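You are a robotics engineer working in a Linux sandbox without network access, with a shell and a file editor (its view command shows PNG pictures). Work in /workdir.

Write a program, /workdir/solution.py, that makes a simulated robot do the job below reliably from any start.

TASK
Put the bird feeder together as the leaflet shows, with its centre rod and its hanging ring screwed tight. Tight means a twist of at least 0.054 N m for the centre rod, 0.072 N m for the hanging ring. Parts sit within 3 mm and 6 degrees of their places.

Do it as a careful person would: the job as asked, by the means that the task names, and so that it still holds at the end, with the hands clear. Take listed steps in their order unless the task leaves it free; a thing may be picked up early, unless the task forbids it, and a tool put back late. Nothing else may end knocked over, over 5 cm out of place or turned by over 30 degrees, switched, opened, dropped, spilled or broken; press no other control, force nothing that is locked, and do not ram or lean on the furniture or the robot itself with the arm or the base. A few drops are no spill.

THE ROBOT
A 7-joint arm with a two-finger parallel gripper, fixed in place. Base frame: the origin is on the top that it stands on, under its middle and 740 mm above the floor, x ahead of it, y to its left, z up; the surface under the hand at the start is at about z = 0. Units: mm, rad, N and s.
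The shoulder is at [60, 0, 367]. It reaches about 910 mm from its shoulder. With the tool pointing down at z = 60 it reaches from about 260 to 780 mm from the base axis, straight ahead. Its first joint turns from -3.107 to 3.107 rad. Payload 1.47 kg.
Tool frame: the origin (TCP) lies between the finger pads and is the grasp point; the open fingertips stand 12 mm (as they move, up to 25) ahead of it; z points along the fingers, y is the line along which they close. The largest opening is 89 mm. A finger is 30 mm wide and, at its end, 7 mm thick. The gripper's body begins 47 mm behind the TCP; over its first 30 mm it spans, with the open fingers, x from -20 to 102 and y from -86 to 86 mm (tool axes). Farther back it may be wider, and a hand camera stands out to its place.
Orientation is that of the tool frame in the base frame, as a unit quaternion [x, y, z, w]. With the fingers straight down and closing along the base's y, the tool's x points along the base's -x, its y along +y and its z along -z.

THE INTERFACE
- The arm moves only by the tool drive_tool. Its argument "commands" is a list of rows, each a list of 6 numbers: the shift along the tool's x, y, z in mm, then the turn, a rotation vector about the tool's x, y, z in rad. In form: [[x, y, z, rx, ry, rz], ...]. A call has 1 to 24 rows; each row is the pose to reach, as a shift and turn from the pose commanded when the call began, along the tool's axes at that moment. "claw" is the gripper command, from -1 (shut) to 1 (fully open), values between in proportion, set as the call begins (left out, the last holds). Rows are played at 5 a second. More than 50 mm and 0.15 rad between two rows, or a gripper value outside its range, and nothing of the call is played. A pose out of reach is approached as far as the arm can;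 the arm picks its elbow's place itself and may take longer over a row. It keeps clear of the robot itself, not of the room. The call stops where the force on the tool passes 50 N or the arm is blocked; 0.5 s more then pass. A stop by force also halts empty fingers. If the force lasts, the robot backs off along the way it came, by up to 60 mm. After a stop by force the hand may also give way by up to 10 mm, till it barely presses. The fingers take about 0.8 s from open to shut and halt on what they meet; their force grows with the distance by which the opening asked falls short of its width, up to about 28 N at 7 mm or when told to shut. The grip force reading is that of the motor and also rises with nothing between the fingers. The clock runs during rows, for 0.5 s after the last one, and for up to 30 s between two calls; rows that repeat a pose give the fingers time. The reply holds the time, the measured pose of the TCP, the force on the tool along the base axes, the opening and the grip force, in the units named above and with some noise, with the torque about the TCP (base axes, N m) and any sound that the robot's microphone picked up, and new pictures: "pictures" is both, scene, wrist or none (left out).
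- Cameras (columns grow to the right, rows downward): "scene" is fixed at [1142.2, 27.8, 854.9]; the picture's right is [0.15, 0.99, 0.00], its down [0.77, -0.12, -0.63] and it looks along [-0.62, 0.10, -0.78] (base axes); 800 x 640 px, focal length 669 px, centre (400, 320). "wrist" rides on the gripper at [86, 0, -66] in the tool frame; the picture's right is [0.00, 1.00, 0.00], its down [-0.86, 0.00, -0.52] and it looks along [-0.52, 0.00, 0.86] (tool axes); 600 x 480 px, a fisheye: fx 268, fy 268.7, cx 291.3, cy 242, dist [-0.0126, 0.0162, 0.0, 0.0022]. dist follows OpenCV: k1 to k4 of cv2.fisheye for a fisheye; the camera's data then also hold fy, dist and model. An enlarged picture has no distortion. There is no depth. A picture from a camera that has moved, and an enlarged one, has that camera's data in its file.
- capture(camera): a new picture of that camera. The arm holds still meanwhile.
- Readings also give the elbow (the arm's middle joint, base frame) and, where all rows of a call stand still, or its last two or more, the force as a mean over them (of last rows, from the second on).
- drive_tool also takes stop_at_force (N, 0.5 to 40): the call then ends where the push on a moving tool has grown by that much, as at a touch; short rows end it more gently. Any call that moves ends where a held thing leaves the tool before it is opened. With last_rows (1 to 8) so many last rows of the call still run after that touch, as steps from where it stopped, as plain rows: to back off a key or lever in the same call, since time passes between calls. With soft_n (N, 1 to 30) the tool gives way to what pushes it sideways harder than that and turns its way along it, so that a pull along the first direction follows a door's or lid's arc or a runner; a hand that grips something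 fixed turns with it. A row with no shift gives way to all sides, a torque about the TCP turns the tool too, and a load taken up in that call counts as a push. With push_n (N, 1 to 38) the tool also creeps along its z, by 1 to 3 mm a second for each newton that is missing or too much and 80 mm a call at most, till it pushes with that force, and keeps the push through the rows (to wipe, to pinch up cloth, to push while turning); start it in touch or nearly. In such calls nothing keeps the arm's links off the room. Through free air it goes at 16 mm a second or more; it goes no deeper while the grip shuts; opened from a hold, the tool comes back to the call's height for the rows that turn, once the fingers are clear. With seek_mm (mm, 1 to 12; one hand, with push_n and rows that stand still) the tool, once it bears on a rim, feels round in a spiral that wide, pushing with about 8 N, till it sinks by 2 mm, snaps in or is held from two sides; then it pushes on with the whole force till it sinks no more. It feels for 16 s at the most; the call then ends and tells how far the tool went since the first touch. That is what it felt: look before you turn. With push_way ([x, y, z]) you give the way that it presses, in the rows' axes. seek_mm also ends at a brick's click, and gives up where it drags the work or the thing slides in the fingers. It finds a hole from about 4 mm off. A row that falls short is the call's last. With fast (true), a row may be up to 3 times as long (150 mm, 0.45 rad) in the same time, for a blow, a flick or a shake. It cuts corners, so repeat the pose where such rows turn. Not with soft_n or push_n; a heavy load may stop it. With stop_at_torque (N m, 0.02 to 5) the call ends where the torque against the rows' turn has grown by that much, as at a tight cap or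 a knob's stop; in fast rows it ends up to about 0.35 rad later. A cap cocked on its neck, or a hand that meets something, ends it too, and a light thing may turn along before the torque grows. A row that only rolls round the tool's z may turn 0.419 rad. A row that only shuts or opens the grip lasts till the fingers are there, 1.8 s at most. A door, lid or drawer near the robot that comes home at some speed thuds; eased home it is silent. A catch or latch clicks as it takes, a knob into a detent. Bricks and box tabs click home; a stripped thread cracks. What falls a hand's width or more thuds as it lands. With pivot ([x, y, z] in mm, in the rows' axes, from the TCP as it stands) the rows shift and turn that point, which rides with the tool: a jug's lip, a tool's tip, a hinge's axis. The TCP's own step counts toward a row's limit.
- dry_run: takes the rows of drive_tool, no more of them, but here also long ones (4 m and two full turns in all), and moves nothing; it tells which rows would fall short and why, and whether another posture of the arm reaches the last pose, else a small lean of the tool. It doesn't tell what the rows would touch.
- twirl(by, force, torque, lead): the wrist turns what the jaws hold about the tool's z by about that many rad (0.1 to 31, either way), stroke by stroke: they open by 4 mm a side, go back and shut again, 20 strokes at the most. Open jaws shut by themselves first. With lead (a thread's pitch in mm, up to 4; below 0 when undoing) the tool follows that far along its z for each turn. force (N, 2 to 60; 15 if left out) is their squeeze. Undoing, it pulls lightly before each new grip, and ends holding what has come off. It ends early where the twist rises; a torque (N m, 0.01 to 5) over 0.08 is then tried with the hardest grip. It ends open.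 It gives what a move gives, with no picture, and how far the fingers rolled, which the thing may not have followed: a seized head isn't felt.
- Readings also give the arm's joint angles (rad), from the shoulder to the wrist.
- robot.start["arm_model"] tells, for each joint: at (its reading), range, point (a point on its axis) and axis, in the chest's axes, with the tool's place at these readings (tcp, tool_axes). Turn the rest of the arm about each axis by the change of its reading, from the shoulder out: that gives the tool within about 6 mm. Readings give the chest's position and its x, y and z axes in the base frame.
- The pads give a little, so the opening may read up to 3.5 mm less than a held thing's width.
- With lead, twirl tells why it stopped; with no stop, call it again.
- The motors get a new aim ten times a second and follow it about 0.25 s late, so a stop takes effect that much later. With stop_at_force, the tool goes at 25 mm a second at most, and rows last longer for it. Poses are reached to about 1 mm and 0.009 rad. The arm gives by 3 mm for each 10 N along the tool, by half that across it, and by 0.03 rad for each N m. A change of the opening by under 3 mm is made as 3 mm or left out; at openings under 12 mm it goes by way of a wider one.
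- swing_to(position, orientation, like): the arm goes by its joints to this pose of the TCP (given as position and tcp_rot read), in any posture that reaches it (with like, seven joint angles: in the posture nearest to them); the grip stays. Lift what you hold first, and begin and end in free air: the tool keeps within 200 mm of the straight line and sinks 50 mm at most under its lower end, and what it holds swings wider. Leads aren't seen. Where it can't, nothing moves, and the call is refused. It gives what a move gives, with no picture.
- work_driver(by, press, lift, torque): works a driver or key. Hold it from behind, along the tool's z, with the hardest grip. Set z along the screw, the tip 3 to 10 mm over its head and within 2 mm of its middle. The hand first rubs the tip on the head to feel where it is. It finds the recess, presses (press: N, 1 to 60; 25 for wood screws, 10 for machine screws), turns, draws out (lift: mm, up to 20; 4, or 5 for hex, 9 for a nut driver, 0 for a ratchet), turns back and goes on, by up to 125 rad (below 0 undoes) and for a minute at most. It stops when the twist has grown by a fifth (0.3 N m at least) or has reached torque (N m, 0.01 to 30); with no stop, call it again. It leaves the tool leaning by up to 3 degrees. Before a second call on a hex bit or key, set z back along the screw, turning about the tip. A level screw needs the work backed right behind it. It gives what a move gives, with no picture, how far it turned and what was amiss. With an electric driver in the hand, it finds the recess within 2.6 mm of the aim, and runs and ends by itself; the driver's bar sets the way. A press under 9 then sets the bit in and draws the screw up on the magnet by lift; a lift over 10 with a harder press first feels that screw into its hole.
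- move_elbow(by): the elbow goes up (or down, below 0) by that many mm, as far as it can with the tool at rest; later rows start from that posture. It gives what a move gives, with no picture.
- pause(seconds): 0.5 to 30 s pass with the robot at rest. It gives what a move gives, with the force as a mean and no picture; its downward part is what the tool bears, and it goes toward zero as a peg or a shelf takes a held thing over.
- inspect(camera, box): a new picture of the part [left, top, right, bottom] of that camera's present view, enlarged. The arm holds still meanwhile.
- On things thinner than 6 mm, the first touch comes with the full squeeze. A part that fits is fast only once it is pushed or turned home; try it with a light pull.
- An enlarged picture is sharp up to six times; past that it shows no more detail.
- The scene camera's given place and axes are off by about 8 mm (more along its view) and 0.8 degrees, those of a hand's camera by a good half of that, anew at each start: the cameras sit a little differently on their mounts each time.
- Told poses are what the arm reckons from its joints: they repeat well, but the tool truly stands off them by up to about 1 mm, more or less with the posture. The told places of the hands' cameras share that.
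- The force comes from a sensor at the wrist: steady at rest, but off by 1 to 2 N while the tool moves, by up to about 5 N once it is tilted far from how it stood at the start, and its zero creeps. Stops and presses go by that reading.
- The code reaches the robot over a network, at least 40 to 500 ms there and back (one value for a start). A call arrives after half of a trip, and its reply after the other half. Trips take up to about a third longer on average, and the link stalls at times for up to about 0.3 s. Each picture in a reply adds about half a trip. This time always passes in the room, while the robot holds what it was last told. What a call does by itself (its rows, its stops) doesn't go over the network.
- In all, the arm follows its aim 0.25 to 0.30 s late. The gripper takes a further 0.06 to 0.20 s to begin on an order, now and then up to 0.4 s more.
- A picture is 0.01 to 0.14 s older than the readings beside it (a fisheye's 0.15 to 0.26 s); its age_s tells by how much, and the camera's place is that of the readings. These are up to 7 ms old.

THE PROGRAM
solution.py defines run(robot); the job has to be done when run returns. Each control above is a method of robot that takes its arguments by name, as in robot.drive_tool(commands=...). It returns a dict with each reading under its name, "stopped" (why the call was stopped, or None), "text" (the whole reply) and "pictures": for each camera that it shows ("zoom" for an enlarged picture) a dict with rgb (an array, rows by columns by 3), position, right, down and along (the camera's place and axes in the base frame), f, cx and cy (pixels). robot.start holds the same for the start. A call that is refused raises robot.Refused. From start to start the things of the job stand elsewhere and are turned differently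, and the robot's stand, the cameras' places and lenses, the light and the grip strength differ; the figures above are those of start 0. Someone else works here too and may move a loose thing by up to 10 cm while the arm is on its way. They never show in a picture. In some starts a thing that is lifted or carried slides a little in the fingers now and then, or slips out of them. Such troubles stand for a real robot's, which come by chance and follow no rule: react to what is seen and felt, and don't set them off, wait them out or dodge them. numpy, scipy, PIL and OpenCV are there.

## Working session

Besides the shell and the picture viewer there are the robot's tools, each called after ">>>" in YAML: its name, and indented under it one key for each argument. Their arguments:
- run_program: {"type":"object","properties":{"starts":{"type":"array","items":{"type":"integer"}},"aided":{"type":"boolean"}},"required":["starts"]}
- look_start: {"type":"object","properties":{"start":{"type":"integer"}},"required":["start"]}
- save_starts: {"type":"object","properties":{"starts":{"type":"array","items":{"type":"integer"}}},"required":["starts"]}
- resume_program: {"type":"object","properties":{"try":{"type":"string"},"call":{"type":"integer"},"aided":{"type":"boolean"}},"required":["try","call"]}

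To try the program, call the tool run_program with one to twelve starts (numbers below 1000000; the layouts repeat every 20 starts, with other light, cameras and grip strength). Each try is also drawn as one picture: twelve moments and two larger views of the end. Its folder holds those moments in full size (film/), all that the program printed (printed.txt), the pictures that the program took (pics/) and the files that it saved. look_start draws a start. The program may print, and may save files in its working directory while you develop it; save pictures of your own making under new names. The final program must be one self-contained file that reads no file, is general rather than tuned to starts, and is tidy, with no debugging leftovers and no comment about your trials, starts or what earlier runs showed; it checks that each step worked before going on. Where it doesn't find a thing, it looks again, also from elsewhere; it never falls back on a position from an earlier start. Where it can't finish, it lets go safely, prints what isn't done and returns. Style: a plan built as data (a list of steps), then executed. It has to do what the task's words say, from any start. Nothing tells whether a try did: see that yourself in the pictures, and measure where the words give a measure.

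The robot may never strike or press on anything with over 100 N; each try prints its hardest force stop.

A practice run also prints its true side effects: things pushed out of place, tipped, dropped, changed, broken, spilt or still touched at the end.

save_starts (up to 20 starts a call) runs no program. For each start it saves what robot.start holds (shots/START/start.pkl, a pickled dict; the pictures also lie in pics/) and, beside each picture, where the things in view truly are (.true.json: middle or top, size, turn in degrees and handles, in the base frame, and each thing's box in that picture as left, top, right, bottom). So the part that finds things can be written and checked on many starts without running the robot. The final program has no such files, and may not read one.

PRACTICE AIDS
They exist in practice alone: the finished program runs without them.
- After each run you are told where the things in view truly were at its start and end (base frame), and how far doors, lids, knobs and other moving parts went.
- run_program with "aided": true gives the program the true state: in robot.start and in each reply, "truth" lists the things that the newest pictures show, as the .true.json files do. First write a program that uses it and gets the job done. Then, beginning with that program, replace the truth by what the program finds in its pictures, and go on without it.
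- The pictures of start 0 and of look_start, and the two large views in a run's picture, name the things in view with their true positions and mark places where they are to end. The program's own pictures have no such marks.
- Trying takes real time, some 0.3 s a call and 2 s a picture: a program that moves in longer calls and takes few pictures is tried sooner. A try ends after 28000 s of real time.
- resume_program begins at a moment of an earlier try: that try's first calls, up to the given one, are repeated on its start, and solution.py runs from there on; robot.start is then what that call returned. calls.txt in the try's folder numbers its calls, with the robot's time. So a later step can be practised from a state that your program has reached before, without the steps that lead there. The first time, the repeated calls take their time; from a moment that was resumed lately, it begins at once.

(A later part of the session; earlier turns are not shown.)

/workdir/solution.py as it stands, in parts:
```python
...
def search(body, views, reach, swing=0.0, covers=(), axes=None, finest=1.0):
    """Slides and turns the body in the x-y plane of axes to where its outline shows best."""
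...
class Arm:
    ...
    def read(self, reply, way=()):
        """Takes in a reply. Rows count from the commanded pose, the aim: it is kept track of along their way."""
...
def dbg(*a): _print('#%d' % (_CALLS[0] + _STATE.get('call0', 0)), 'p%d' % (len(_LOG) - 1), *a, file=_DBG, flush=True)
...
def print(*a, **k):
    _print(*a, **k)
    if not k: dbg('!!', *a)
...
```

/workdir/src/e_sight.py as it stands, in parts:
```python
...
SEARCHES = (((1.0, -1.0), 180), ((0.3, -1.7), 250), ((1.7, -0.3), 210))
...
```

```bash
cd /workdir; grep -c "does not go in" runs/022_*/dbg.log; python3 - <<'E'
import re,glob,collections
for f in sorted(glob.glob('runs/022_*/dbg.log')):
    cur=None; out=[]; n=0; hs=[]
    for l in open(f):
        m=re.search(r' plan (\w+ ?\d?) ',l)
        if m: cur=m[1]
        m=re.search(r'lower \[\s*(\S+)\s+(\S+)\s+(\S+?)\s*\]',l)
        if m: hs.append(float(m[3]))
        elif hs:
            if len(hs)>1: out.append(f"{cur}:{len(hs)}({hs[0]:.0f}>{hs[-1]:.0f})")
            hs=[]
    print(f[5:16],*out)
E
./b end && python3 -c "import ast;ast.parse(open('solution.py').read())"; cd dev; timeout 400 python3 t7.py "[0,5]" | tail -45 | cut -c1-150
```

```text
runs/022_start10/dbg.log:0
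runs/022_start11/dbg.log:0
runs/022_start12/dbg.log:0
runs/022_start13/dbg.log:0
runs/022_start14/dbg.log:0
runs/022_start16/dbg.log:0
runs/022_start17/dbg.log:0
runs/022_start18/dbg.log:0
runs/022_start19/dbg.log:0
022_start10 post 3:2(15>-2) perch 3:3(13>0) perch 4:5(14>0)
022_start11
022_start12 perch 1:2(14>1) perch 4:2(14>1)
022_start13
022_start14
022_start16 perch 3:3(14>1)
022_start17 perch 2:2(14>1) perch 3:3(13>0)
022_start18 perch 1:2(13>0) perch 3:2(13>-0) perch 4:2(14>0)
022_start19 perch 1:3(15>1) perch 3:2(13>0) perch 4:9(14>-0)
2162 solution.py
start 0 rod 1:F/g0 cone:F/g8 post 1:F/g0 post 2:F/g0 post 3:F/g0 post 4:F/g0 pane 1:F/g3 pane 2:F/g3 pane 3:F/g3 pane 4:F/g3 perch 1:F/g6 perch 2:F/g3
start 5 rod 1:F/g3 cone:F/g8 post 1:F/g0 post 2:F/g0 post 3:F/g0 post 4:F/g1 pane 1:base/g6>F/g3 pane 2:F/g6 pane 3:F/g6 pane 4:F/g6 perch 1:F/g4 perc
```

>>> run_program:
  starts: [11,14,31,34,32,20,21,24,25,28,22,23]

```text
start 11: the simulator could not run this start; take another

start 14: the program ran to its end; ended at 1641 s after 623 calls; force stops 0; side effects: none; picture: runs/024_start14/film.png
truly, at the start (base frame, mm): feeder base middle [546.0, 98.0, 13.0], turned 135.0 degrees; seed cone middle [802.0, 43.0, 21.0], turned 127.0 degrees; grooved post middle [502.0, 325.0, 54.0], turned 135.0 degrees; clear pane middle [231.0, 292.0, 44.0], turned 135.0 degrees; perch middle [311.0, 280.0, 25.0], turned -137.0 degrees; grooved post middle [468.0, 359.0, 54.0], turned 135.0 degrees; clear pane middle [264.0, 325.0, 44.0], turned 135.0 degrees; perch middle [276.0, 182.0, 21.0], turned 126.0 degrees; grooved post middle [434.0, 393.0, 54.0], turned 135.0 degrees; clear pane middle [298.0, 359.0, 44.0], turned 135.0 degrees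; perch middle [484.0, 400.0, 25.0], turned 137.0 degrees; grooved post middle [400.0, 427.0, 54.0], turned 135.0 degrees; clear pane middle [331.0, 392.0, 44.0], turned 135.0 degrees; perch middle [429.0, 294.0, 25.0], turned 135.0 degrees; top frame middle [877.0, -66.0, 16.0], turned 127.0 degrees; copper roof middle [700.0, -72.0, 24.0], turned 127.0 degrees
truly, at the end (base frame, mm): feeder base middle [546.0, 97.0, 13.0], turned 135.0 degrees; seed cone middle [547.0, 98.0, 25.0], turned 52.0 degrees; grooved post middle [547.0, 154.0, 58.0], turned 134.0 degrees; clear pane middle [575.0, 125.0, 66.0], turned -45.0 degrees; perch middle [606.0, 156.0, 29.0], turned 135.0 degrees; grooved post middle [546.0, 41.0, 58.0], turned 134.0 degrees; perch middle [488.0, 39.0, 29.0], turned -45.0 degrees; clear pane middle [575.0, 69.0, 66.0], turned 44.0 degrees; perch middle [605.0, 39.0, 29.0], turned 45.0 degrees; grooved post middle [603.0, 97.0, 58.0], turned 135.0 degrees; clear pane middle [518.0, 126.0, 66.0], turned 45.0 degrees; perch middle [488.0, 156.0, 29.0], turned -135.0 degrees; top frame middle [546.0, 97.0, 112.0], turned 44.0 degrees; copper roof middle [547.0, 97.0, 136.0], turned 154.0 degrees; rain washer middle [547.0, 97.0, 159.0], turned 138.0 degrees; hanging ring middle [546.0, 97.0, 185.0], turned 78.0 degrees
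== survey call 26 real 245
== rod 1 call 97 real 471
== cone call 123 real 571
== post 1 call 142 real 632
== post 2 call 162 real 694
== post 3 call 184 real 765
== post 4 call 204 real 836
== pane 1 call 253 real 1037
== pane 2 call 276 real 1136
== pane 3 call 299 real 1222
== pane 4 call 356 real 1468
== perch 1 call 378 real 1540
perch 2: the part is not where it was seen
== perch 2 call 410 real 3076
== perch 3 call 432 real 3194
== perch 4 call 457 real 3351
== frame call 480 real 3519
== roof call 504 real 3614
== washer call 524 real 3921
== ring call 614 real 4487
review []
calls 623 pictures 145 real 4518 s cpu 439 s

start 31: the program ran to its end; ended at 1512 s after 535 calls; force stops 0; side effects: none; picture: runs/024_start31/film.png
truly, at the start (base frame, mm): feeder base middle [558.0, 57.0, 13.0], turned 132.0 degrees; seed cone middle [716.0, -44.0, 21.0], turned 135.0 degrees; grooved post middle [431.0, 255.0, 54.0], turned 135.0 degrees; clear pane middle [160.0, 221.0, 44.0], turned 135.0 degrees; perch middle [258.0, 124.0, 25.0], turned 135.0 degrees; grooved post middle [397.0, 289.0, 54.0], turned 135.0 degrees; clear pane middle [194.0, 255.0, 44.0], turned 135.0 degrees; perch middle [181.0, 140.0, 21.0], turned 137.0 degrees; grooved post middle [363.0, 323.0, 54.0], turned 135.0 degrees; clear pane middle [227.0, 288.0, 44.0], turned 135.0 degrees; perch middle [325.0, 190.0, 25.0], turned 135.0 degrees; grooved post middle [329.0, 356.0, 54.0], turned 135.0 degrees; clear pane middle [260.0, 321.0, 44.0], turned 135.0 degrees; perch middle [358.0, 224.0, 25.0], turned 135.0 degrees; top frame middle [805.0, -141.0, 16.0], turned 135.0 degrees; copper roof middle [631.0, -171.0, 24.0], turned 135.0 degrees
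truly, at the end (base frame, mm): feeder base middle [559.0, 57.0, 13.0], turned 131.0 degrees; seed cone middle [560.0, 56.0, 25.0], turned 16.0 degrees; grooved post middle [563.0, 113.0, 58.0], turned 131.0 degrees; clear pane middle [162.0, 224.0, 44.0], turned 135.0 degrees; perch middle [259.0, 126.0, 25.0], turned 135.0 degrees; grooved post middle [556.0, 0.0, 58.0], turned 131.0 degrees; clear pane middle [195.0, 257.0, 44.0], turned 135.0 degrees; perch middle [181.0, 140.0, 21.0], turned 137.0 degrees; grooved post middle [503.0, 60.0, 58.0], turned 131.0 degrees; clear pane middle [229.0, 290.0, 44.0], turned 135.0 degrees; perch middle [326.0, 192.0, 25.0], turned 135.0 degrees; grooved post middle [616.0, 53.0, 58.0], turned 132.0 degrees; clear pane middle [264.0, 326.0, 44.0], turned 135.0 degrees; perch middle [359.0, 225.0, 25.0], turned 135.0 degrees; top frame middle [805.0, -141.0, 16.0], turned 135.0 degrees; copper roof middle [631.0, -171.0, 24.0], turned 135.0 degrees
== survey call 26 real 179
== rod 1 call 99 real 403
== cone call 127 real 512
== post 1 call 147 real 573
== post 2 call 167 real 636
== post 3 call 188 real 703
== post 4 call 209 real 783
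pane 1: the part does not go in
pane 1: the part does not go in
pane 1: the part does not go in
pane 1: the part does not go in
pane 1: the part does not show in its place
pane 1: the part is not where it was seen
pane 1: the part is not where it was seen
pane 1: the part is not where it was seen
pane 1: the part is not where it was seen
pane 1: the part is not where it was seen
pane 1: the part is not where it was seen
pane 1: the part is not where it was seen
pane 1: the part is not where it was seen
Traceback (most recent call last):
  File "solution.py", line 2134, in run
    (dev_main if 'dev_main' in globals() else _run)(_Robot(robot))
    ~~~~~~~~~~~~~~~~~~~~~~~~~~~~~~~~~~~~~~~~~~~~~~~^^^^^^^^^^^^^^^
  File "solution.py", line 2158, in dev_main
    job.fit(step); _save(job, step.name)
    ~~~~~~~^^^^^^
  File "solution.py", line 2065, in fit
    raise Trouble(f"the {name} could not be fitted")
<run_path>.Trouble: the pane 1 could not be fitted
calls 533 pictures 119 real 4663 s cpu 1074 s

start 34: the program ran to its end; ended at 1977 s after 776 calls; force stops 0; side effects: none; picture: runs/024_start34/film.png
truly, at the start (base frame, mm): feeder base middle [546.0, 98.0, 13.0], turned 135.0 degrees; seed cone middle [802.0, 43.0, 21.0], turned 127.0 degrees; grooved post middle [502.0, 325.0, 54.0], turned 135.0 degrees; clear pane middle [231.0, 292.0, 44.0], turned 135.0 degrees; perch middle [311.0, 280.0, 25.0], turned -137.0 degrees; grooved post middle [468.0, 359.0, 54.0], turned 135.0 degrees; clear pane middle [264.0, 325.0, 44.0], turned 135.0 degrees; perch middle [276.0, 182.0, 21.0], turned 126.0 degrees; grooved post middle [434.0, 393.0, 54.0], turned 135.0 degrees; clear pane middle [298.0, 359.0, 44.0], turned 135.0 degrees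; perch middle [484.0, 400.0, 25.0], turned 137.0 degrees; grooved post middle [400.0, 427.0, 54.0], turned 135.0 degrees; clear pane middle [331.0, 392.0, 44.0], turned 135.0 degrees; perch middle [429.0, 294.0, 25.0], turned 135.0 degrees; top frame middle [877.0, -66.0, 16.0], turned 127.0 degrees; copper roof middle [700.0, -72.0, 24.0], turned 127.0 degrees
truly, at the end (base frame, mm): feeder base middle [547.0, 97.0, 13.0], turned 135.0 degrees; grooved post middle [547.0, 154.0, 58.0], turned 135.0 degrees; clear pane middle [575.0, 125.0, 66.0], turned -46.0 degrees; perch middle [606.0, 156.0, 29.0], turned 135.0 degrees; grooved post middle [546.0, 41.0, 58.0], turned 135.0 degrees; perch middle [488.0, 38.0, 29.0], turned -45.0 degrees; grooved post middle [490.0, 98.0, 58.0], turned 135.0 degrees; clear pane middle [575.0, 69.0, 66.0], turned 44.0 degrees; perch middle [606.0, 39.0, 29.0], turned 45.0 degrees; grooved post middle [603.0, 97.0, 58.0], turned 135.0 degrees; clear pane middle [519.0, 126.0, 66.0], turned 45.0 degrees; perch middle [488.0, 156.0, 29.0], turned -135.0 degrees; top frame middle [547.0, 98.0, 112.0], turned 44.0 degrees; copper roof middle [547.0, 97.0, 136.0], turned 154.0 degrees; rain washer middle [547.0, 97.0, 159.0], turned 143.0 degrees; hanging ring middle [547.0, 97.0, 185.0], turned 81.0 degrees
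== survey call 26 real 247
== rod 1 call 97 real 478
== cone call 123 real 599
== post 1 call 143 real 663
== post 2 call 163 real 741
== post 3 call 185 real 819
== post 4 call 206 real 890
== pane 1 call 230 real 985
== pane 2 call 253 real 1084
pane 3: the part does not go in
pane 3: the part does not go in
pane 3: the part does not go in
pane 3: the part does not go in
== pane 3 call 432 real 3337
== pane 4 call 456 real 3518
== perch 1 call 484 real 3836
== perch 2 call 505 real 3917
== perch 3 call 527 real 4009
== perch 4 call 555 real 4115
frame: the part does not go in
frame: the part does not show in the fingers
== frame call 636 real 4522
== roof call 660 real 4606
== washer call 680 real 4674
== ring call 766 real 5293
review []
calls 775 pictures 156 real 5323 s cpu 471 s

start 32: the program ran to its end; ended at 1462 s after 592 calls; force stops 0; side effects: none; picture: runs/024_start32/film.png
truly, at the start (base frame, mm): feeder base middle [588.0, 38.0, 13.0], turned 137.0 degrees; seed cone middle [786.0, -38.0, 21.0], turned 129.0 degrees; grooved post middle [502.0, 255.0, 54.0], turned 135.0 degrees; clear pane middle [231.0, 221.0, 44.0], turned 135.0 degrees; perch middle [329.0, 124.0, 25.0], turned 135.0 degrees; grooved post middle [468.0, 289.0, 54.0], turned 135.0 degrees; clear pane middle [264.0, 255.0, 44.0], turned 135.0 degrees; perch middle [362.0, 157.0, 25.0], turned 135.0 degrees; grooved post middle [434.0, 323.0, 54.0], turned 135.0 degrees; clear pane middle [298.0, 288.0, 44.0], turned 135.0 degrees; perch middle [395.0, 190.0, 25.0], turned 135.0 degrees; grooved post middle [400.0, 356.0, 54.0], turned 135.0 degrees; clear pane middle [331.0, 321.0, 44.0], turned 135.0 degrees; perch middle [428.0, 224.0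, 25.0], turned 135.0 degrees; top frame middle [865.0, -143.0, 16.0], turned 129.0 degrees; copper roof middle [689.0, -156.0, 24.0], turned 129.0 degrees
truly, at the end (base frame, mm): feeder base middle [589.0, 40.0, 13.0], turned 135.0 degrees; seed cone middle [588.0, 40.0, 25.0], turned -60.0 degrees; grooved post middle [589.0, 96.0, 58.0], turned 135.0 degrees; clear pane middle [618.0, 68.0, 66.0], turned -45.0 degrees; perch middle [647.0, 99.0, 29.0], turned 135.0 degrees; perch middle [531.0, -19.0, 29.0], turned -44.0 degrees; grooved post middle [532.0, 39.0, 58.0], turned 135.0 degrees; perch middle [648.0, -19.0, 29.0], turned 46.0 degrees; grooved post middle [646.0, 40.0, 58.0], turned 135.0 degrees; clear pane middle [561.0, 68.0, 66.0], turned 45.0 degrees; perch middle [530.0, 98.0, 29.0], turned -135.0 degrees; top frame middle [589.0, 40.0, 112.0], turned 44.0 degrees; copper roof middle [589.0, 39.0, 136.0], turned 155.0 degrees; rain washer middle [589.0, 39.0, 159.0], turned -168.0 degrees; hanging ring middle [589.0, 40.0, 185.0], turned 179.0 degrees; pane tray middle [362.0, 253.0, 15.0], turned 135.0 degrees
== survey call 26 real 277
== rod 1 call 96 real 483
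== cone call 122 real 589
== post 1 call 142 real 644
== post 2 call 162 real 707
== post 3 call 184 real 782
== post 4 call 204 real 840
== pane 1 call 228 real 925
== pane 2 call 251 real 1019
== pane 3 call 274 real 1111
== pane 4 call 298 real 1206
== perch 1 call 320 real 1268
== perch 2 call 341 real 1331
== perch 3 call 375 real 1438
== perch 4 call 398 real 1513
== frame call 423 real 2931
== roof call 453 real 3136
== washer call 484 real 3287
ring: the part is not where it was seen
== ring call 583 real 4285
review []
calls 592 pictures 141 real 4314 s cpu 431 s

start 20: the program ran to its end; ended at 1480 s after 555 calls; force stops 0; side effects: none; picture: runs/024_start20/film.png
truly, at the start (base frame, mm): feeder base middle [503.0, 42.0, 13.0], turned 139.0 degrees; seed cone middle [729.0, -30.0, 21.0], turned 133.0 degrees; grooved post middle [431.0, 255.0, 54.0], turned 135.0 degrees; clear pane middle [160.0, 221.0, 44.0], turned 135.0 degrees; perch middle [258.0, 124.0, 25.0], turned 135.0 degrees; grooved post middle [397.0, 289.0, 54.0], turned 135.0 degrees; clear pane middle [194.0, 255.0, 44.0], turned 135.0 degrees; perch middle [291.0, 157.0, 25.0], turned 135.0 degrees; grooved post middle [363.0, 323.0, 54.0], turned 135.0 degrees; clear pane middle [227.0, 288.0, 44.0], turned 135.0 degrees; perch middle [325.0, 190.0, 25.0], turned 135.0 degrees; grooved post middle [329.0, 356.0, 54.0], turned 135.0 degrees; clear pane middle [260.0, 321.0, 44.0], turned 135.0 degrees; perch middle [358.0, 224.0, 25.0], turned 135.0 degrees; top frame middle [815.0, -130.0, 16.0], turned 133.0 degrees; copper roof middle [640.0, -154.0, 24.0], turned 133.0 degrees
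truly, at the end (base frame, mm): feeder base middle [502.0, 42.0, 13.0], turned 139.0 degrees; grooved post middle [499.0, 99.0, 58.0], turned 139.0 degrees; clear pane middle [529.0, 73.0, 66.0], turned 139.0 degrees; perch middle [557.0, 104.0, 29.0], turned 139.0 degrees; perch middle [448.0, -21.0, 29.0], turned -41.0 degrees; grooved post middle [446.0, 38.0, 58.0], turned 139.0 degrees; clear pane middle [472.0, 68.0, 66.0], turned 49.0 degrees; perch middle [440.0, 97.0, 29.0], turned -131.0 degrees; top frame middle [503.0, 42.0, 112.0], turned -131.0 degrees; copper roof middle [503.0, 42.0, 136.0], turned 150.0 degrees; rain washer middle [502.0, 42.0, 159.0], turned 176.0 degrees; hanging ring middle [502.0, 42.0, 185.0], turned 167.0 degrees; pane tray middle [291.0, 253.0, 15.0], turned 135.0 degrees; feeder leaflet middle [348.0, -225.0, 133.0], turned 143.0 degrees
== survey call 26 real 172
== rod 1 call 99 real 404
== cone call 124 real 504
== post 1 call 143 real 567
== post 2 call 163 real 635
== post 3 call 186 real 717
== post 4 call 206 real 796
== pane 1 call 232 real 911
== pane 2 call 259 real 1028
== pane 3 call 282 real 1128
== pane 4 call 306 real 1236
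== perch 1 call 328 real 1305
== perch 2 call 349 real 1377
== perch 3 call 371 real 1465
== perch 4 call 393 real 1544
== frame call 416 real 3028
== roof call 439 real 3179
== washer call 459 real 3318
== ring call 546 real 4233
review []
calls 555 pictures 129 real 4263 s cpu 363 s

start 21: the program did not end by itself; ended at 1054 s after 382 calls; force stops 0; side effects: none; picture: runs/024_start21/film.png
truly, at the start (base frame, mm): feeder base middle [578.0, 41.0, 13.0], turned 134.0 degrees; seed cone middle [786.0, -44.0, 21.0], turned 135.0 degrees; grooved post middle [502.0, 255.0, 54.0], turned 135.0 degrees; clear pane middle [231.0, 221.0, 44.0], turned 135.0 degrees; perch middle [329.0, 124.0, 25.0], turned 135.0 degrees; grooved post middle [468.0, 289.0, 54.0], turned 135.0 degrees; clear pane middle [264.0, 255.0, 44.0], turned 135.0 degrees; perch middle [362.0, 157.0, 25.0], turned 135.0 degrees; grooved post middle [404.0, 293.0, 18.0], turned 135.0 degrees; clear pane middle [298.0, 288.0, 44.0], turned 135.0 degrees; perch middle [448.0, 367.0, 13.0], turned -51.0 degrees; grooved post middle [400.0, 356.0, 54.0], turned 135.0 degrees; clear pane middle [331.0, 321.0, 44.0], turned 135.0 degrees; perch middle [428.0, 224.0, 25.0], turned 135.0 degrees; top frame middle [876.0, -141.0, 16.0], turned 135.0 degrees; copper roof middle [701.0, -171.0, 24.0], turned 135.0 degrees
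truly, at the end (base frame, mm): feeder base middle [578.0, 41.0, 13.0], turned 134.0 degrees; grooved post middle [579.0, 98.0, 58.0], turned 134.0 degrees; clear pane middle [231.0, 221.0, 44.0], turned 135.0 degrees; perch middle [329.0, 124.0, 25.0], turned 135.0 degrees; grooved post middle [577.0, -15.0, 58.0], turned 44.0 degrees; clear pane middle [550.0, 13.0, 66.0], turned -46.0 degrees; perch middle [362.0, 157.0, 25.0], turned 135.0 degrees; grooved post middle [634.0, 41.0, 58.0], turned 44.0 degrees; clear pane middle [606.0, 13.0, 66.0], turned 45.0 degrees; perch middle [448.0, 367.0, 13.0], turned -51.0 degrees; grooved post middle [521.0, 42.0, 58.0], turned 134.0 degrees; clear pane middle [550.0, 71.0, 66.0], turned 44.0 degrees; perch middle [429.0, 224.0, 25.0], turned 135.0 degrees; top frame middle [876.0, -141.0, 16.0], turned 135.0 degrees; copper roof middle [701.0, -171.0, 24.0], turned 135.0 degrees; rain washer middle [820.0, -230.0, 8.0], turned 135.0 degrees
== survey call 26 real 280
== rod 1 call 97 real 499
== cone call 122 real 598
== post 1 call 142 real 656
== post 2 call 162 real 721
post 3: no grip is in reach
== post 3 call 196 real 839
== post 4 call 249 real 1059
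== pane 1 call 273 real 1162
== pane 2 call 296 real 1260
== pane 3 call 319 real 1366
pane 4: the part is not where it was seen
pane 4: the part is not where it was seen
pane 4: the part is not where it was seen

start 24: the program ran to its end; ended at 1389 s after 563 calls; force stops 0; side effects: none; picture: runs/024_start24/film.png
truly, at the start (base frame, mm): feeder base middle [550.0, 34.0, 13.0], turned 132.0 degrees; seed cone middle [716.0, -44.0, 21.0], turned 135.0 degrees; grooved post middle [431.0, 255.0, 54.0], turned 135.0 degrees; clear pane middle [160.0, 221.0, 44.0], turned 135.0 degrees; perch middle [258.0, 124.0, 25.0], turned 135.0 degrees; grooved post middle [397.0, 289.0, 54.0], turned 135.0 degrees; clear pane middle [194.0, 255.0, 44.0], turned 135.0 degrees; perch middle [291.0, 157.0, 25.0], turned 135.0 degrees; grooved post middle [363.0, 323.0, 54.0], turned 135.0 degrees; clear pane middle [227.0, 288.0, 44.0], turned 135.0 degrees; perch middle [237.0, 69.0, 21.0], turned -39.0 degrees; grooved post middle [329.0, 356.0, 54.0], turned 135.0 degrees; clear pane middle [260.0, 321.0, 44.0], turned 135.0 degrees; perch middle [358.0, 224.0, 25.0], turned 135.0 degrees; top frame middle [805.0, -141.0, 16.0], turned 135.0 degrees; copper roof middle [631.0, -171.0, 24.0], turned 135.0 degrees
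truly, at the end (base frame, mm): feeder base middle [550.0, 34.0, 13.0], turned 131.0 degrees; grooved post middle [554.0, 91.0, 58.0], turned 131.0 degrees; perch middle [612.0, 89.0, 29.0], turned 131.0 degrees; perch middle [488.0, -21.0, 29.0], turned -49.0 degrees; grooved post middle [494.0, 38.0, 58.0], turned 131.0 degrees; clear pane middle [524.0, 64.0, 66.0], turned 41.0 degrees; perch middle [495.0, 97.0, 29.0], turned -139.0 degrees; top frame middle [550.0, 34.0, 112.0], turned -139.0 degrees; copper roof middle [550.0, 34.0, 136.0], turned 146.0 degrees; rain washer middle [550.0, 34.0, 159.0], turned 94.0 degrees; hanging ring middle [550.0, 34.0, 185.0], turned 174.0 degrees; pane tray middle [291.0, 253.0, 15.0], turned 135.0 degrees; feeder leaflet middle [353.0, -211.0, 133.0], turned 141.0 degrees
== survey call 27 real 189
== rod 1 call 101 real 405
== cone call 128 real 506
== post 1 call 149 real 561
== post 2 call 169 real 624
== post 3 call 191 real 689
== post 4 call 211 real 758
== pane 1 call 234 real 843
== pane 2 call 257 real 939
== pane 3 call 280 real 1041
== pane 4 call 306 real 1152
== perch 1 call 328 real 1212
== perch 2 call 349 real 1278
== perch 3 call 373 real 1360
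== perch 4 call 394 real 1441
== frame call 423 real 2883
== roof call 447 real 3047
== washer call 467 real 3155
== ring call 554 real 4019
review []
calls 563 pictures 135 real 4052 s cpu 372 s

start 25: the program ran to its end; ended at 1728 s after 641 calls; force stops 0; side effects: none; picture: runs/024_start25/film.png
truly, at the start (base frame, mm): feeder base middle [426.0, 63.0, 13.0], turned 38.0 degrees; seed cone middle [382.0, -157.0, 21.0], turned 46.0 degrees; grooved post middle [679.0, 134.0, 54.0], turned 45.0 degrees; clear pane middle [646.0, 405.0, 44.0], turned 45.0 degrees; perch middle [569.0, 434.0, 5.0], turned -124.0 degrees; grooved post middle [713.0, 168.0, 54.0], turned 45.0 degrees; clear pane middle [679.0, 372.0, 44.0], turned 45.0 degrees; perch middle [581.0, 274.0, 25.0], turned 45.0 degrees; grooved post middle [747.0, 202.0, 54.0], turned 45.0 degrees; clear pane middle [712.0, 339.0, 44.0], turned 45.0 degrees; perch middle [614.0, 241.0, 25.0], turned 45.0 degrees; grooved post middle [781.0, 236.0, 54.0], turned 45.0 degrees; clear pane middle [745.0, 305.0, 44.0], turned 45.0 degrees; perch middle [648.0, 208.0, 25.0], turned 45.0 degrees; top frame middle [287.0, -249.0, 16.0], turned 46.0 degrees; copper roof middle [254.0, -75.0, 24.0], turned 46.0 degrees
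truly, at the end (base frame, mm): feeder base middle [427.0, 63.0, 13.0], turned 37.0 degrees; grooved post middle [434.0, 119.0, 58.0], turned 37.0 degrees; clear pane middle [458.0, 87.0, 66.0], turned -52.0 degrees; perch middle [493.0, 113.0, 29.0], turned 127.0 degrees; perch middle [361.0, 12.0, 29.0], turned -52.0 degrees; grooved post middle [371.0, 70.0, 58.0], turned 37.0 degrees; clear pane middle [451.0, 31.0, 66.0], turned 37.0 degrees; perch middle [477.0, -3.0, 29.0], turned 37.0 degrees; grooved post middle [483.0, 55.0, 58.0], turned 128.0 degrees; clear pane middle [403.0, 94.0, 66.0], turned 38.0 degrees; perch middle [376.0, 129.0, 29.0], turned 37.0 degrees; copper roof middle [427.0, 63.0, 136.0], turned 89.0 degrees; rain washer middle [427.0, 63.0, 159.0], turned 117.0 degrees; hanging ring middle [427.0, 63.0, 185.0], turned -18.0 degrees; feeder leaflet middle [314.0, 294.0, 133.0], turned 45.0 degrees; pane tray middle [677.0, 274.0, 15.0], turned 45.0 degrees
== survey call 26 real 214
== rod 1 call 103 real 468
== cone call 128 real 568
== post 1 call 148 real 630
== post 2 call 167 real 693
== post 3 call 187 real 773
== post 4 call 208 real 847
== pane 1 call 254 real 1039
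== pane 2 call 275 real 1128
== pane 3 call 297 real 1227
== pane 4 call 320 real 1332
== perch 1 call 341 real 1403
== perch 2 call 362 real 1479
== perch 3 call 382 real 1555
== perch 4 call 454 real 3191
== frame call 477 real 3382
roof: the fingers did not close on the part
roof: the part is not where it was seen
== roof call 520 real 3615
== washer call 542 real 3934
== ring call 632 real 4511
review []
calls 641 pictures 151 real 4544 s cpu 425 s

start 28: the program ran to its end; ended at 1605 s after 626 calls; force stops 0; side effects: none; picture: runs/024_start28/film.png
truly, at the start (base frame, mm): feeder base middle [553.0, 12.0, 13.0], turned 134.0 degrees; seed cone middle [787.0, -32.0, 21.0], turned 137.0 degrees; grooved post middle [502.0, 255.0, 54.0], turned 135.0 degrees; clear pane middle [231.0, 221.0, 44.0], turned 135.0 degrees; perch middle [329.0, 124.0, 25.0], turned 135.0 degrees; grooved post middle [468.0, 289.0, 54.0], turned 135.0 degrees; clear pane middle [264.0, 255.0, 44.0], turned 135.0 degrees; perch middle [362.0, 157.0, 25.0], turned 135.0 degrees; grooved post middle [434.0, 323.0, 54.0], turned 135.0 degrees; clear pane middle [298.0, 288.0, 44.0], turned 135.0 degrees; perch middle [224.0, 104.0, 5.0], turned 131.0 degrees; grooved post middle [400.0, 356.0, 54.0], turned 135.0 degrees; clear pane middle [331.0, 321.0, 44.0], turned 135.0 degrees; perch middle [428.0, 224.0, 25.0], turned 135.0 degrees; top frame middle [881.0, -125.0, 16.0], turned 137.0 degrees; copper roof middle [708.0, -162.0, 24.0], turned 137.0 degrees
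truly, at the end (base frame, mm): feeder base middle [553.0, 12.0, 13.0], turned 134.0 degrees; grooved post middle [554.0, 69.0, 58.0], turned 134.0 degrees; clear pane middle [583.0, 40.0, 66.0], turned -46.0 degrees; perch middle [613.0, 70.0, 29.0], turned 134.0 degrees; grooved post middle [552.0, -44.0, 58.0], turned 44.0 degrees; perch middle [494.0, -46.0, 29.0], turned -45.0 degrees; clear pane middle [581.0, -16.0, 66.0], turned 43.0 degrees; perch middle [611.0, -47.0, 29.0], turned -136.0 degrees; grooved post middle [610.0, 11.0, 58.0], turned 134.0 degrees; clear pane middle [526.0, 41.0, 66.0], turned 44.0 degrees; perch middle [496.0, 72.0, 29.0], turned -136.0 degrees; top frame middle [553.0, 12.0, 112.0], turned -136.0 degrees; copper roof middle [554.0, 12.0, 136.0], turned 156.0 degrees; rain washer middle [554.0, 13.0, 159.0], turned -159.0 degrees; hanging ring middle [553.0, 12.0, 185.0], turned 161.0 degrees; pane tray middle [362.0, 253.0, 15.0], turned 135.0 degrees
== survey call 26 real 222
== rod 1 call 99 real 446
== cone call 125 real 553
== post 1 call 145 real 612
== post 2 call 165 real 676
== post 3 call 187 real 749
== post 4 call 207 real 822
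== pane 1 call 231 real 920
== pane 2 call 254 real 1017
== pane 3 call 277 real 1116
== pane 4 call 301 real 1221
== perch 1 call 323 real 1285
== perch 2 call 412 real 1563
== perch 3 call 436 real 3026
== perch 4 call 463 real 3177
== frame call 486 real 3338
== roof call 509 real 3473
== washer call 529 real 3579
== ring call 616 real 4346
review []
calls 625 pictures 147 real 4374 s cpu 428 s

start 22: the program ran to its end; ended at 1468 s after 581 calls; force stops 0; side effects: none; picture: runs/024_start22/film.png
truly, at the start (base frame, mm): feeder base middle [346.0, -337.0, 13.0], turned 0.0 degrees; seed cone middle [159.0, -405.0, 21.0], turned -2.0 degrees; grooved post middle [575.0, -385.0, 54.0], turned 0.0 degrees; clear pane middle [743.0, -170.0, 44.0], turned 0.0 degrees; perch middle [605.0, -170.0, 25.0], turned 0.0 degrees; grooved post middle [623.0, -385.0, 54.0], turned 0.0 degrees; clear pane middle [743.0, -217.0, 44.0], turned 0.0 degrees; perch middle [605.0, -217.0, 25.0], turned 0.0 degrees; grooved post middle [671.0, -385.0, 54.0], turned 0.0 degrees; clear pane middle [743.0, -264.0, 44.0], turned 0.0 degrees; perch middle [605.0, -264.0, 25.0], turned 0.0 degrees; grooved post middle [719.0, -385.0, 54.0], turned 0.0 degrees; clear pane middle [743.0, -311.0, 44.0], turned 0.0 degrees; perch middle [605.0, -311.0, 25.0], turned 0.0 degrees; top frame middle [28.0, -396.0, 16.0], turned -2.0 degrees; copper roof middle [134.0, -255.0, 24.0], turned -2.0 degrees
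truly, at the end (base frame, mm): feeder base middle [347.0, -339.0, 13.0], turned -1.0 degrees; grooved post middle [386.0, -380.0, 58.0], turned -92.0 degrees; clear pane middle [346.0, -378.0, 66.0], turned -1.0 degrees; perch middle [345.0, -422.0, 29.0], turned -2.0 degrees; clear pane middle [348.0, -299.0, 66.0], turned -1.0 degrees; perch middle [349.0, -256.0, 29.0], turned -2.0 degrees; grooved post middle [388.0, -299.0, 58.0], turned -1.0 degrees; perch middle [264.0, -337.0, 29.0], turned -91.0 degrees; grooved post middle [306.0, -377.0, 58.0], turned -1.0 degrees; clear pane middle [386.0, -340.0, 66.0], turned -91.0 degrees; perch middle [430.0, -340.0, 29.0], turned -91.0 degrees; top frame middle [347.0, -338.0, 112.0], turned -2.0 degrees; copper roof middle [347.0, -339.0, 136.0], turned 27.0 degrees; rain washer middle [347.0, -339.0, 159.0], turned 66.0 degrees; hanging ring middle [347.0, -339.0, 185.0], turned 28.0 degrees; feeder leaflet middle [420.0, -16.0, 133.0], turned -2.0 degrees
== survey call 26 real 152
== rod 1 call 99 real 383
== cone call 124 real 475
== post 1 call 145 real 537
== post 2 call 165 real 602
== post 3 call 185 real 664
== post 4 call 205 real 729
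== pane 1 call 228 real 826
== pane 2 call 250 real 922
== pane 3 call 273 real 1022
== pane 4 call 296 real 1121
== perch 1 call 318 real 1180
== perch 2 call 338 real 1239
== perch 3 call 362 real 1319
== perch 4 call 382 real 1383
== frame call 406 real 1474
== roof call 429 real 1568
washer: the lift was stopped: stopped in row 4: the held thing left the tool; the commanded pose is now the measured one
washer: the part slipped out of the fingers
== washer call 485 real 3281
== ring call 572 real 4228
review []
calls 581 pictures 139 real 4251 s cpu 392 s

start 23: the program ran to its end; ended at 12 s after 6 calls; force stops 0; side effects: none; picture: runs/024_start23/film.png
truly, at the start (base frame, mm): feeder base middle [571.0, 108.0, 13.0], turned 132.0 degrees; seed cone middle [801.0, 42.0, 21.0], turned 128.0 degrees; grooved post middle [502.0, 325.0, 54.0], turned 135.0 degrees; clear pane middle [231.0, 292.0, 44.0], turned 135.0 degrees; perch middle [329.0, 195.0, 25.0], turned 135.0 degrees; grooved post middle [468.0, 359.0, 54.0], turned 135.0 degrees; clear pane middle [264.0, 325.0, 44.0], turned 135.0 degrees; perch middle [362.0, 228.0, 25.0], turned 135.0 degrees; grooved post middle [434.0, 393.0, 54.0], turned 135.0 degrees; clear pane middle [298.0, 359.0, 44.0], turned 135.0 degrees; perch middle [395.0, 261.0, 25.0], turned 135.0 degrees; grooved post middle [400.0, 427.0, 54.0], turned 135.0 degrees; clear pane middle [331.0, 392.0, 44.0], turned 135.0 degrees; perch middle [428.0, 294.0, 25.0], turned 135.0 degrees; top frame middle [878.0, -65.0, 16.0], turned 128.0 degrees; copper roof middle [701.0, -74.0, 24.0], turned 128.0 degrees
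truly, at the end (base frame, mm): feeder base middle [571.0, 108.0, 13.0], turned 132.0 degrees; seed cone middle [801.0, 42.0, 21.0], turned 128.0 degrees; grooved post middle [502.0, 325.0, 54.0], turned 135.0 degrees; clear pane middle [231.0, 292.0, 44.0], turned 135.0 degrees; perch middle [329.0, 195.0, 25.0], turned 135.0 degrees; grooved post middle [468.0, 359.0, 54.0], turned 135.0 degrees; clear pane middle [264.0, 325.0, 44.0], turned 135.0 degrees; perch middle [362.0, 228.0, 25.0], turned 135.0 degrees; grooved post middle [434.0, 393.0, 54.0], turned 135.0 degrees; clear pane middle [298.0, 359.0, 44.0], turned 135.0 degrees; perch middle [395.0, 261.0, 25.0], turned 135.0 degrees; grooved post middle [400.0, 427.0, 54.0], turned 135.0 degrees; clear pane middle [331.0, 392.0, 44.0], turned 135.0 degrees; perch middle [428.0, 294.0, 25.0], turned 135.0 degrees; top frame middle [878.0, -65.0, 16.0], turned 128.0 degrees; copper roof middle [701.0, -74.0, 24.0], turned 128.0 degrees
looking round: there is no clear way for the arm
looking round: there is no clear way for the arm
looking round: there is no clear way for the arm
Traceback (most recent call last):
  File "solution.py", line 2134, in run
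    (dev_main if 'dev_main' in globals() else _run)(_Robot(robot))
    ~~~~~~~~~~~~~~~~~~~~~~~~~~~~~~~~~~~~~~~~~~~~~~~^^^^^^^^^^^^^^^
  File "solution.py", line 2154, in dev_main
    job.survey(); _STATE['scene_pic'] = _LOG[job.arm.scene.index]['pic']; _save(job, 'survey')
    ~~~~~~~~~~^^
  File "solution.py", line 2041, in survey
    raise Trouble("the things of the job were not found")
<run_path>.Trouble: the things of the job were not found
calls 6 pictures 4 real 46 s cpu 11 s
```

```bash
cd /workdir
cat runs/024_start23/dbg.log | cut -c1-200; cat runs/024_start23/calls.log | cut -c1-300; echo; tail -32 runs/024_start21/dbg.log | cut -c1-170; tail -3 runs/024_start21/calls.log | cut -c1-250; ls runs/024_start21; tail -5 runs/024_start21/printed.txt; tail -3 runs/024_start21/calls.txt
```

```text
#2 p1 recognise 0.88 [576.4   97.2    0.   -46.94   0.  ] ['0.74', '0.95', '0.61']
#2 p1 !! looking round: there is no clear way for the arm
#4 p2 recognise 0.88 [576.4   97.2    0.   -46.94   0.  ] ['0.74', '0.95', '0.60']
#4 p2 !! looking round: there is no clear way for the arm
#6 p3 recognise 0.88 [576.4   97.2    0.   -46.94   0.  ] ['0.74', '0.96', '0.61']
#6 p3 !! looking round: there is no clear way for the arm
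Traceback (most recent call last):
  File "solution.py", line 2134, in run
    (dev_main if 'dev_main' in globals() else _run)(_Robot(robot))
    ~~~~~~~~~~~~~~~~~~~~~~~~~~~~~~~~~~~~~~~~~~~~~~~^^^^^^^^^^^^^^^
  File "solution.py", line 2154, in dev_main
    job.survey(); _STATE['scene_pic'] = _LOG[job.arm.scene.index]['pic']; _save(job, 'survey')
    ~~~~~~~~~~^^
  File "solution.py", line 2041, in survey
    raise Trouble("the things of the job were not found")
<run_path>.Trouble: the things of the job were not found
#6 p3 !! calls 6 pictures 4 real 46 s cpu 11 s
1 drive_tool {} 5 [ -0.17  -0.   -86.7    0.    -0.    -0.  ] -> 1.7 [514.6, 3.3, 420.0] f [-0.2, 0.0, -0.2] m [0.0, -0.02, 0.0] gap 88.7 q [-1.5   0.62  1.89  1.83 -0.59  1.53 -2.66] ['mean force: [-0.33, -0.18, 0.1]'] 1.4s
2 capture {'camera': 'scene'} pic 1
3 drive_tool {} 3 [ 0.  0.  0.  0. -0. -0.] -> 6.7 [514.7, 3.4, 420.1] f [0.0, 0.1, -0.2] m [-0.01, 0.0, 0.0] gap 88.7 q [-1.5   0.62  1.89  1.83 -0.59  1.53 -2.66] ['mean force: [-0.11, -0.02, -0.25]'] 3.6s
4 capture {'camera': 'scene'} pic 2
5 drive_tool {} 3 [-0.09  0.08 -0.08  0.   -0.   -0.  ] -> 11.6 [514.7, 3.4, 420.1] f [-0.2, 0.0, -0.4] m [0.0, -0.03, 0.0] gap 88.7 q [-1.5   0.62  1.89  1.83 -0.59  1.53 -2.66] ['mean force: [-0.13, -0.01, -0.22]'] 3.5s
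6 capture {'camera': 'scene'} pic 3

#334 p84 follow base 0.56 [-0.34  0.71  0.53  0.14]
#334 p84 above pane 4 0.28 [0.27 0.62 0.04] 0.34 2.9
#334 p84 spot pane 4 0.60 [433.38 -70.68   6.24 130.17  18.49]
#343 p87 study pane 4 0.48 [451.4  -92.72   5.06 130.2   22.4 ] [463.06 -82.9   42.04]
#343 p87 study pane 4 0.33 [426.03 -70.7    0.   -49.81   0.  ] [426.03 -70.7   40.  ]
#343 p87 study pane 4 0.32 [426.61 -68.12  15.51 134.65  27.18] [444.42 -64.05  51.1 ]
#343 p87 study pane 4 0.41 [443.34 -81.11   8.53 123.49  28.12] [462.19 -80.84  43.8 ]
#343 p87 study pane 4 0.45 [443.71 -83.62   5.1  -49.77  22.4 ] [455.45 -73.91  42.08]
#343 p87 study pane 4 0.46 [443.41 -83.28   5.13 130.23  22.4 ] [455.11 -73.51  42.11]
#343 p87 study pane 4 0.43 [447.78 -88.45   5.11 130.23  22.4 ] [459.57 -78.79  42.09]
#343 p87 !! pane 4: the part is not where it was seen
#349 p89 follow base 0.59 [-0.35  0.3   0.54  0.06]
#349 p89 above pane 4 0.15 [0.24 0.25 0.19] 0.37 27.1
#349 p89 spot pane 4 0.56 [ 528.11 -182.99    7.45  130.31   18.03]
#358 p92 study pane 4 0.47 [ 520.01 -178.88    6.47  130.25   17.52] [ 529.19 -171.09   44.61]
#358 p92 study pane 4 0.20 [ 560.69 -159.8    12.35  -36.01   31.02] [ 564.88 -179.98   46.63]
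#358 p92 study pane 4 0.48 [ 520.55 -179.52    6.45  130.21   17.52] [ 529.8  -171.81   44.59]
#358 p92 study pane 4 0.47 [ 538.98 -199.69    9.81  127.08   20.21] [ 552.62 -197.49   47.34]
#358 p92 study pane 4 0.47 [ 521.   -180.06    6.42  -49.79   17.5 ] [ 530.22 -172.33   44.57]
#358 p92 study pane 4 0.48 [ 527.4  -187.59    6.53  130.53   17.56] [ 536.19 -179.32   44.67]
#358 p92 study pane 4 0.49 [ 531.09 -191.69    7.05  128.77   18.05] [ 542.33 -186.46   45.08]
#358 p92 !! pane 4: the part is not where it was seen
#364 p94 above pane 4 0.08 [-0.14 -0.06 -0.04] 0.02 11.0
#364 p94 spot pane 4 0.47 [ 570.77 -122.37    4.47  135.36   91.23]
#370 p96 follow base 0.64 [-0.14 -0.41  0.26  0.02]
#370 p96 above pane 4 0.23 [-0.46  0.23  0.2 ] 0.26 2.3
#370 p96 spot pane 4 0.44 [642.16 -31.26  17.77  47.48   5.58]
#376 p98 follow tray 0.91 [0.1  5.56 0.37 0.  ]
#376 p98 above pane 4 0.00 [0. 0. 0.] 0.00 2.0
#376 p98 spot pane 4 0.46 [ 684.68 -287.13    1.04  -44.2    69.35]
#382 p100 follow rack 0.69 [ 0.44  0.    1.15 -0.01]
#382 p100 above pane 4 0.00 [0. 0. 0.] 0.00 2.0
380 swing_to {'position': [352.4691525835119, 291.9289987473792, 293.8420442977956]} 0  -> 1051.6 [353.2, 291.7, 293.7] f [-0.3, -0.2, 0.4] m [0.0, -0.04, -0.02] gap 88.8 q [ 0.71 -0.24 -0.02  2.44  0.28  0.83 -1.19] [] 3.5s
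381 drive_tool {'claw': 1.0} 2 [0. 0. 0. 0. 0. 0.] -> 1053.0 [353.3, 291.8, 293.7] f [-0.2, -0.4, 0.4] m [0.04, -0.03, -0.02] gap 88.8 q [ 0.71 -0.24 -0.02  2.44  0.28  0.83 -1.19] ['mean force: [-0.13, -0.17, 0.28]'] 1.3s
382 inspect {'camera': 'wrist', 'box': [154, 93, 423, 362]} pic 100
calls.log
calls.txt
dbg.log
film
film.png
pics
printed.txt
solution.py
state_cone.pkl
state_pane1.pkl
state_pane2.pkl
state_pane3.pkl
state_post1.pkl
state_post2.pkl
state_post3.pkl
state_post4.pkl
state_rod1.pkl
state_survey.pkl
== pane 2 call 296 real 1260
== pane 3 call 319 real 1366
pane 4: the part is not where it was seen
pane 4: the part is not where it was seen
pane 4: the part is not where it was seen
380 1051.6 s swing_to
381 1053.0 s drive_tool
382 1053.5 s inspect
```

```bash
cd /workdir; awk '/== post 4/{f=1} f' runs/024_start31/dbg.log | grep -v merits | head -130 | cut -c1-140 | awk '/lower/{n++; if(n>3 && n%5) next} !/lower/{n=0} {print}'
```

```text
#209 p49 !! == post 4 call 209 real 783
#209 p49 plan pane 1 final grip 3 [256.74 328.73  91.97 134.37]
#213 p50 confirm pane 1 0.65 [ 6.15 -5.33  0.08 -0.24]
#213 p50 plan pane 1 final grip 3 [262.89 323.38  92.04 134.1 ]
#216 p51 confirm pane 1 0.71 [-0.03  0.45 -0.04  0.57]
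#219 p51 gap 2.8 [-0.2 -0.4  0. ]
#225 p53 follow base 0.75 [ 0.1  -1.35  0.01  0.34]
#226 p54 side view 0.90 [0.7  1.18 3.55] [ 7.59 -0.09 -4.36]
#226 p54 load 0.71 [0.01 1.04 0.1 ] [ 0.64  0.78 -0.36] ['0.81/169', '0.52/98']
#228 p54 lower [ 1.58  0.18 81.7 ] [ 0.3 -0.1  1. ]
#230 p54 lower [ 0.5   0.72 81.26] [ 0.3 -0.2  0.3]
#232 p54 lower [ 0.02  0.56 81.41] [ 0.2 -0.3  0.9]
#236 p54 lower [ 1.81 -0.77 81.48] [ 0.3 -0.3  1. ]
#246 p54 lower [ 1.72 -0.99 81.06] [ 0.1 -0.2  0.2]
#256 p54 lower [-0.26  1.23 81.03] [ 0.3  0.  -0.2]
#256 p54 !! pane 1: the part does not go in
#261 p56 follow base 0.75 [-0.09 -0.42 -0.5   0.11]
#262 p57 side view 0.89 [1.08 0.8  3.13] [ 7.03  2.55 -3.17]
#262 p57 load 0.76 [ 1.1  -0.65  0.28] [ 0.17  0.4  -0.86] ['0.90/170', '0.53/99']
#264 p57 lower [ 0.54  0.3  82.09] [ 0.2 -0.2  0.9]
#266 p57 lower [ 0.27  0.31 82.04] [ 0.4 -0.1  0.9]
#268 p57 lower [ 0.84  0.56 81.88] [ 0.4 -0.1  0.6]
#272 p57 lower [ 1.04 -0.33 81.88] [0.6 0.  0. ]
#282 p57 lower [ 2.1  -1.15 81.86] [0.2 0.1 0.4]
#292 p57 lower [-1.53  0.92 81.8 ] [0.2 0.  0.4]
#292 p57 !! pane 1: the part does not go in
#297 p59 follow base 0.76 [ 0.19  0.25 -0.25 -0.05]
#298 p60 side view 0.89 [0.87 0.89 3.56] [ 7.16  1.58 -3.3 ]
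#298 p60 load 0.71 [ 0.74 -0.81  0.04] [-0.03  0.08 -0.33] ['0.88/166', '0.43/97']
#300 p60 lower [ 1.19  0.45 82.01] [ 0.2 -0.1  0.8]
#302 p60 lower [ 0.06  0.26 82.05] [ 0.5 -0.2  1. ]
#304 p60 lower [ 1.35  0.57 81.69] [ 0.2 -0.1  0.3]
#308 p60 lower [ 1.3  -1.37 81.92] [0.1 0.  0.7]
#318 p60 lower [ 1.49 -1.5  81.92] [ 0.1 -0.2  0.3]
#328 p60 lower [-1.55  0.24 81.72] [0.2 0.  0.9]
#328 p60 !! pane 1: the part does not go in
#329 p60 replan (False, 'rack')
#334 p62 follow rack 0.68 [0.27 2.41 0.04 0.14]
#335 p63 side view 0.91 [-0.56  1.58 -4.75] [8.05 5.6  2.01]
#335 p63 load 0.62 [ 0.13 -0.27  0.05] [-0.42 -0.   -0.5 ] ['0.92/164', '0.28/144']
#337 p63 lower [ 0.64  0.48 13.39] [-0.1 -0.3  0.6]
#339 p63 lower [-0.26  0.67 13.48] [ 0.1 -0.2  0.4]
#341 p63 lower [ 0.39  0.84 13.49] [-0.2 -0.1  0. ]
#345 p63 lower [ 0.74  1.23 13.15] [ 0.  -0.3  0.3]
#355 p63 lower [ 1.08  1.39 13.29] [-0.1 -0.2  0.8]
#365 p63 lower [ 0.51 -2.34 12.91] [ 0.4  0.  -0.2]
#365 p63 !! pane 1: the part does not go in
#370 p65 follow rack 0.68 [-0.04 -0.15 -0.01 -0.1 ]
#371 p66 side view 0.91 [-0.48  1.56 -4.68] [7.97 4.2  1.09]
#371 p66 load 0.84 [ 3.34 -4.62 -0.01] [0.05 0.07 0.29] ['0.93/169', '0.73/141']
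#373 p66 lower [ 0.31  0.41 14.03] [-0.1  0.1  0. ]
#375 p66 lower [-0.64 -0.19 13.33] [-0.8 -0.7  1.2]
#377 p66 lower [ 0.16 -0.43 -0.07] [-0.5 -0.6  0.5]
#382 p68 follow rack 0.65 [-0.12 -0.24 -0.05 -0.16]
#382 p68 above pane 1 0.46 [ 0.02  0.1  -0.09] 0.46 16.7
#382 p68 !! pane 1: the part does not show in its place
#388 p70 follow rack 0.71 [ 0.3  -1.28  0.48 -0.21]
#388 p70 above pane 1 0.00 [0. 0. 0.] 0.00 2.0
#388 p70 spot pane 1 0.53 [365.18 402.18  13.94 135.57  15.3 ]
#397 p73 study pane 1 0.39 [371.2  395.82   0.   138.88   0.  ] [371.2  395.82  40.  ]
#397 p73 study pane 1 0.42 [392.73 371.01  14.33 -42.02  27.18] [381.51 385.43  49.91]
#397 p73 study pane 1 0.29 [362.66 403.82   0.   148.24   0.  ] [362.66 403.82  40.  ]
#397 p73 study pane 1 0.20 [365.45 393.9    4.   122.12   0.  ] [365.45 393.9   44.  ]
#397 p73 study pane 1 0.42 [371.09 396.09   0.   -41.19   0.  ] [371.09 396.09  40.  ]
#397 p73 study pane 1 0.43 [368.68 394.68   0.   134.03   0.  ] [368.68 394.68  40.  ]
#397 p73 study pane 1 0.44 [386.41 383.04   0.   134.38   0.  ] [386.41 383.04  40.  ]
#397 p73 !! pane 1: the part is not where it was seen
#403 p75 follow rack 0.76 [-0.8   1.07  0.27 -0.06]
#403 p75 above pane 1 0.00 [0. 0. 0.] 0.00 2.0
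#403 p75 spot pane 1 0.47 [431.19 335.21  -2.97 132.88  10.8 ]
#409 p77 follow rack 0.75 [ 1.27 -0.95  0.6   0.12]
#409 p77 above pane 1 0.04 [0. 0. 0.] 0.00 2.0
#409 p77 spot pane 1 0.58 [419.17 408.07   0.86 133.8   19.27]
#418 p80 study pane 1 0.46 [422.62 404.06   1.19 134.29  23.66] [410.95 393.03  37.83]
#418 p80 study pane 1 0.52 [402.89 424.18   0.   -45.55   0.  ] [402.89 424.18  40.  ]
#418 p80 study pane 1 0.30 [425.18 410.76  14.94 144.89  33.3 ] [404.03 404.87  48.37]
#418 p80 study pane 1 0.29 [431.01 412.65   9.04 128.68  38.04] [423.74 389.1   40.54]
#418 p80 study pane 1 0.47 [422.82 403.93   1.2  -45.5   23.69] [411.05 392.98  37.83]
#418 p80 study pane 1 0.40 [425.67 401.9    2.54 136.56  23.2 ] [413.47 391.91  39.3 ]
#418 p80 study pane 1 0.40 [432.09 394.38   1.16 134.25  23.78] [420.29 383.38  37.76]
#418 p80 !! pane 1: the part is not where it was seen
#424 p82 follow rack 0.73 [-1.32  1.39  0.43 -0.1 ]
#424 p82 above pane 1 0.00 [0. 0. 0.] 0.00 2.0
#424 p82 spot pane 1 0.62 [427.44 340.23   1.39 132.28  15.87]
#433 p85 study pane 1 0.42 [422.63 348.05   0.   133.96   0.  ] [422.63 348.05  40.  ]
#433 p85 study pane 1 0.46 [419.55 351.26   0.   -45.99   0.  ] [419.55 351.26  40.  ]
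#433 p85 study pane 1 0.40 [423.95 346.54   0.   133.78   0.  ] [423.95 346.54  40.  ]
#433 p85 study pane 1 0.42 [420.7  349.99   0.   133.96   0.  ] [420.7  349.99  40.  ]
#433 p85 study pane 1 0.45 [417.63 353.3    0.   -45.98   0.  ] [417.63 353.3   40.  ]
#433 p85 study pane 1 0.42 [420.65 350.     0.   133.99   0.  ] [420.65 350.    40.  ]
#433 p85 study pane 1 0.44 [423.54 346.21   0.   132.8    0.  ] [423.54 346.21  40.  ]
#433 p85 !! pane 1: the part is not where it was seen
#439 p87 follow rack 0.74 [ 1.   -0.26  0.46  0.03]
#439 p87 above pane 1 0.00 [0. 0. 0.] 0.00 2.0
```

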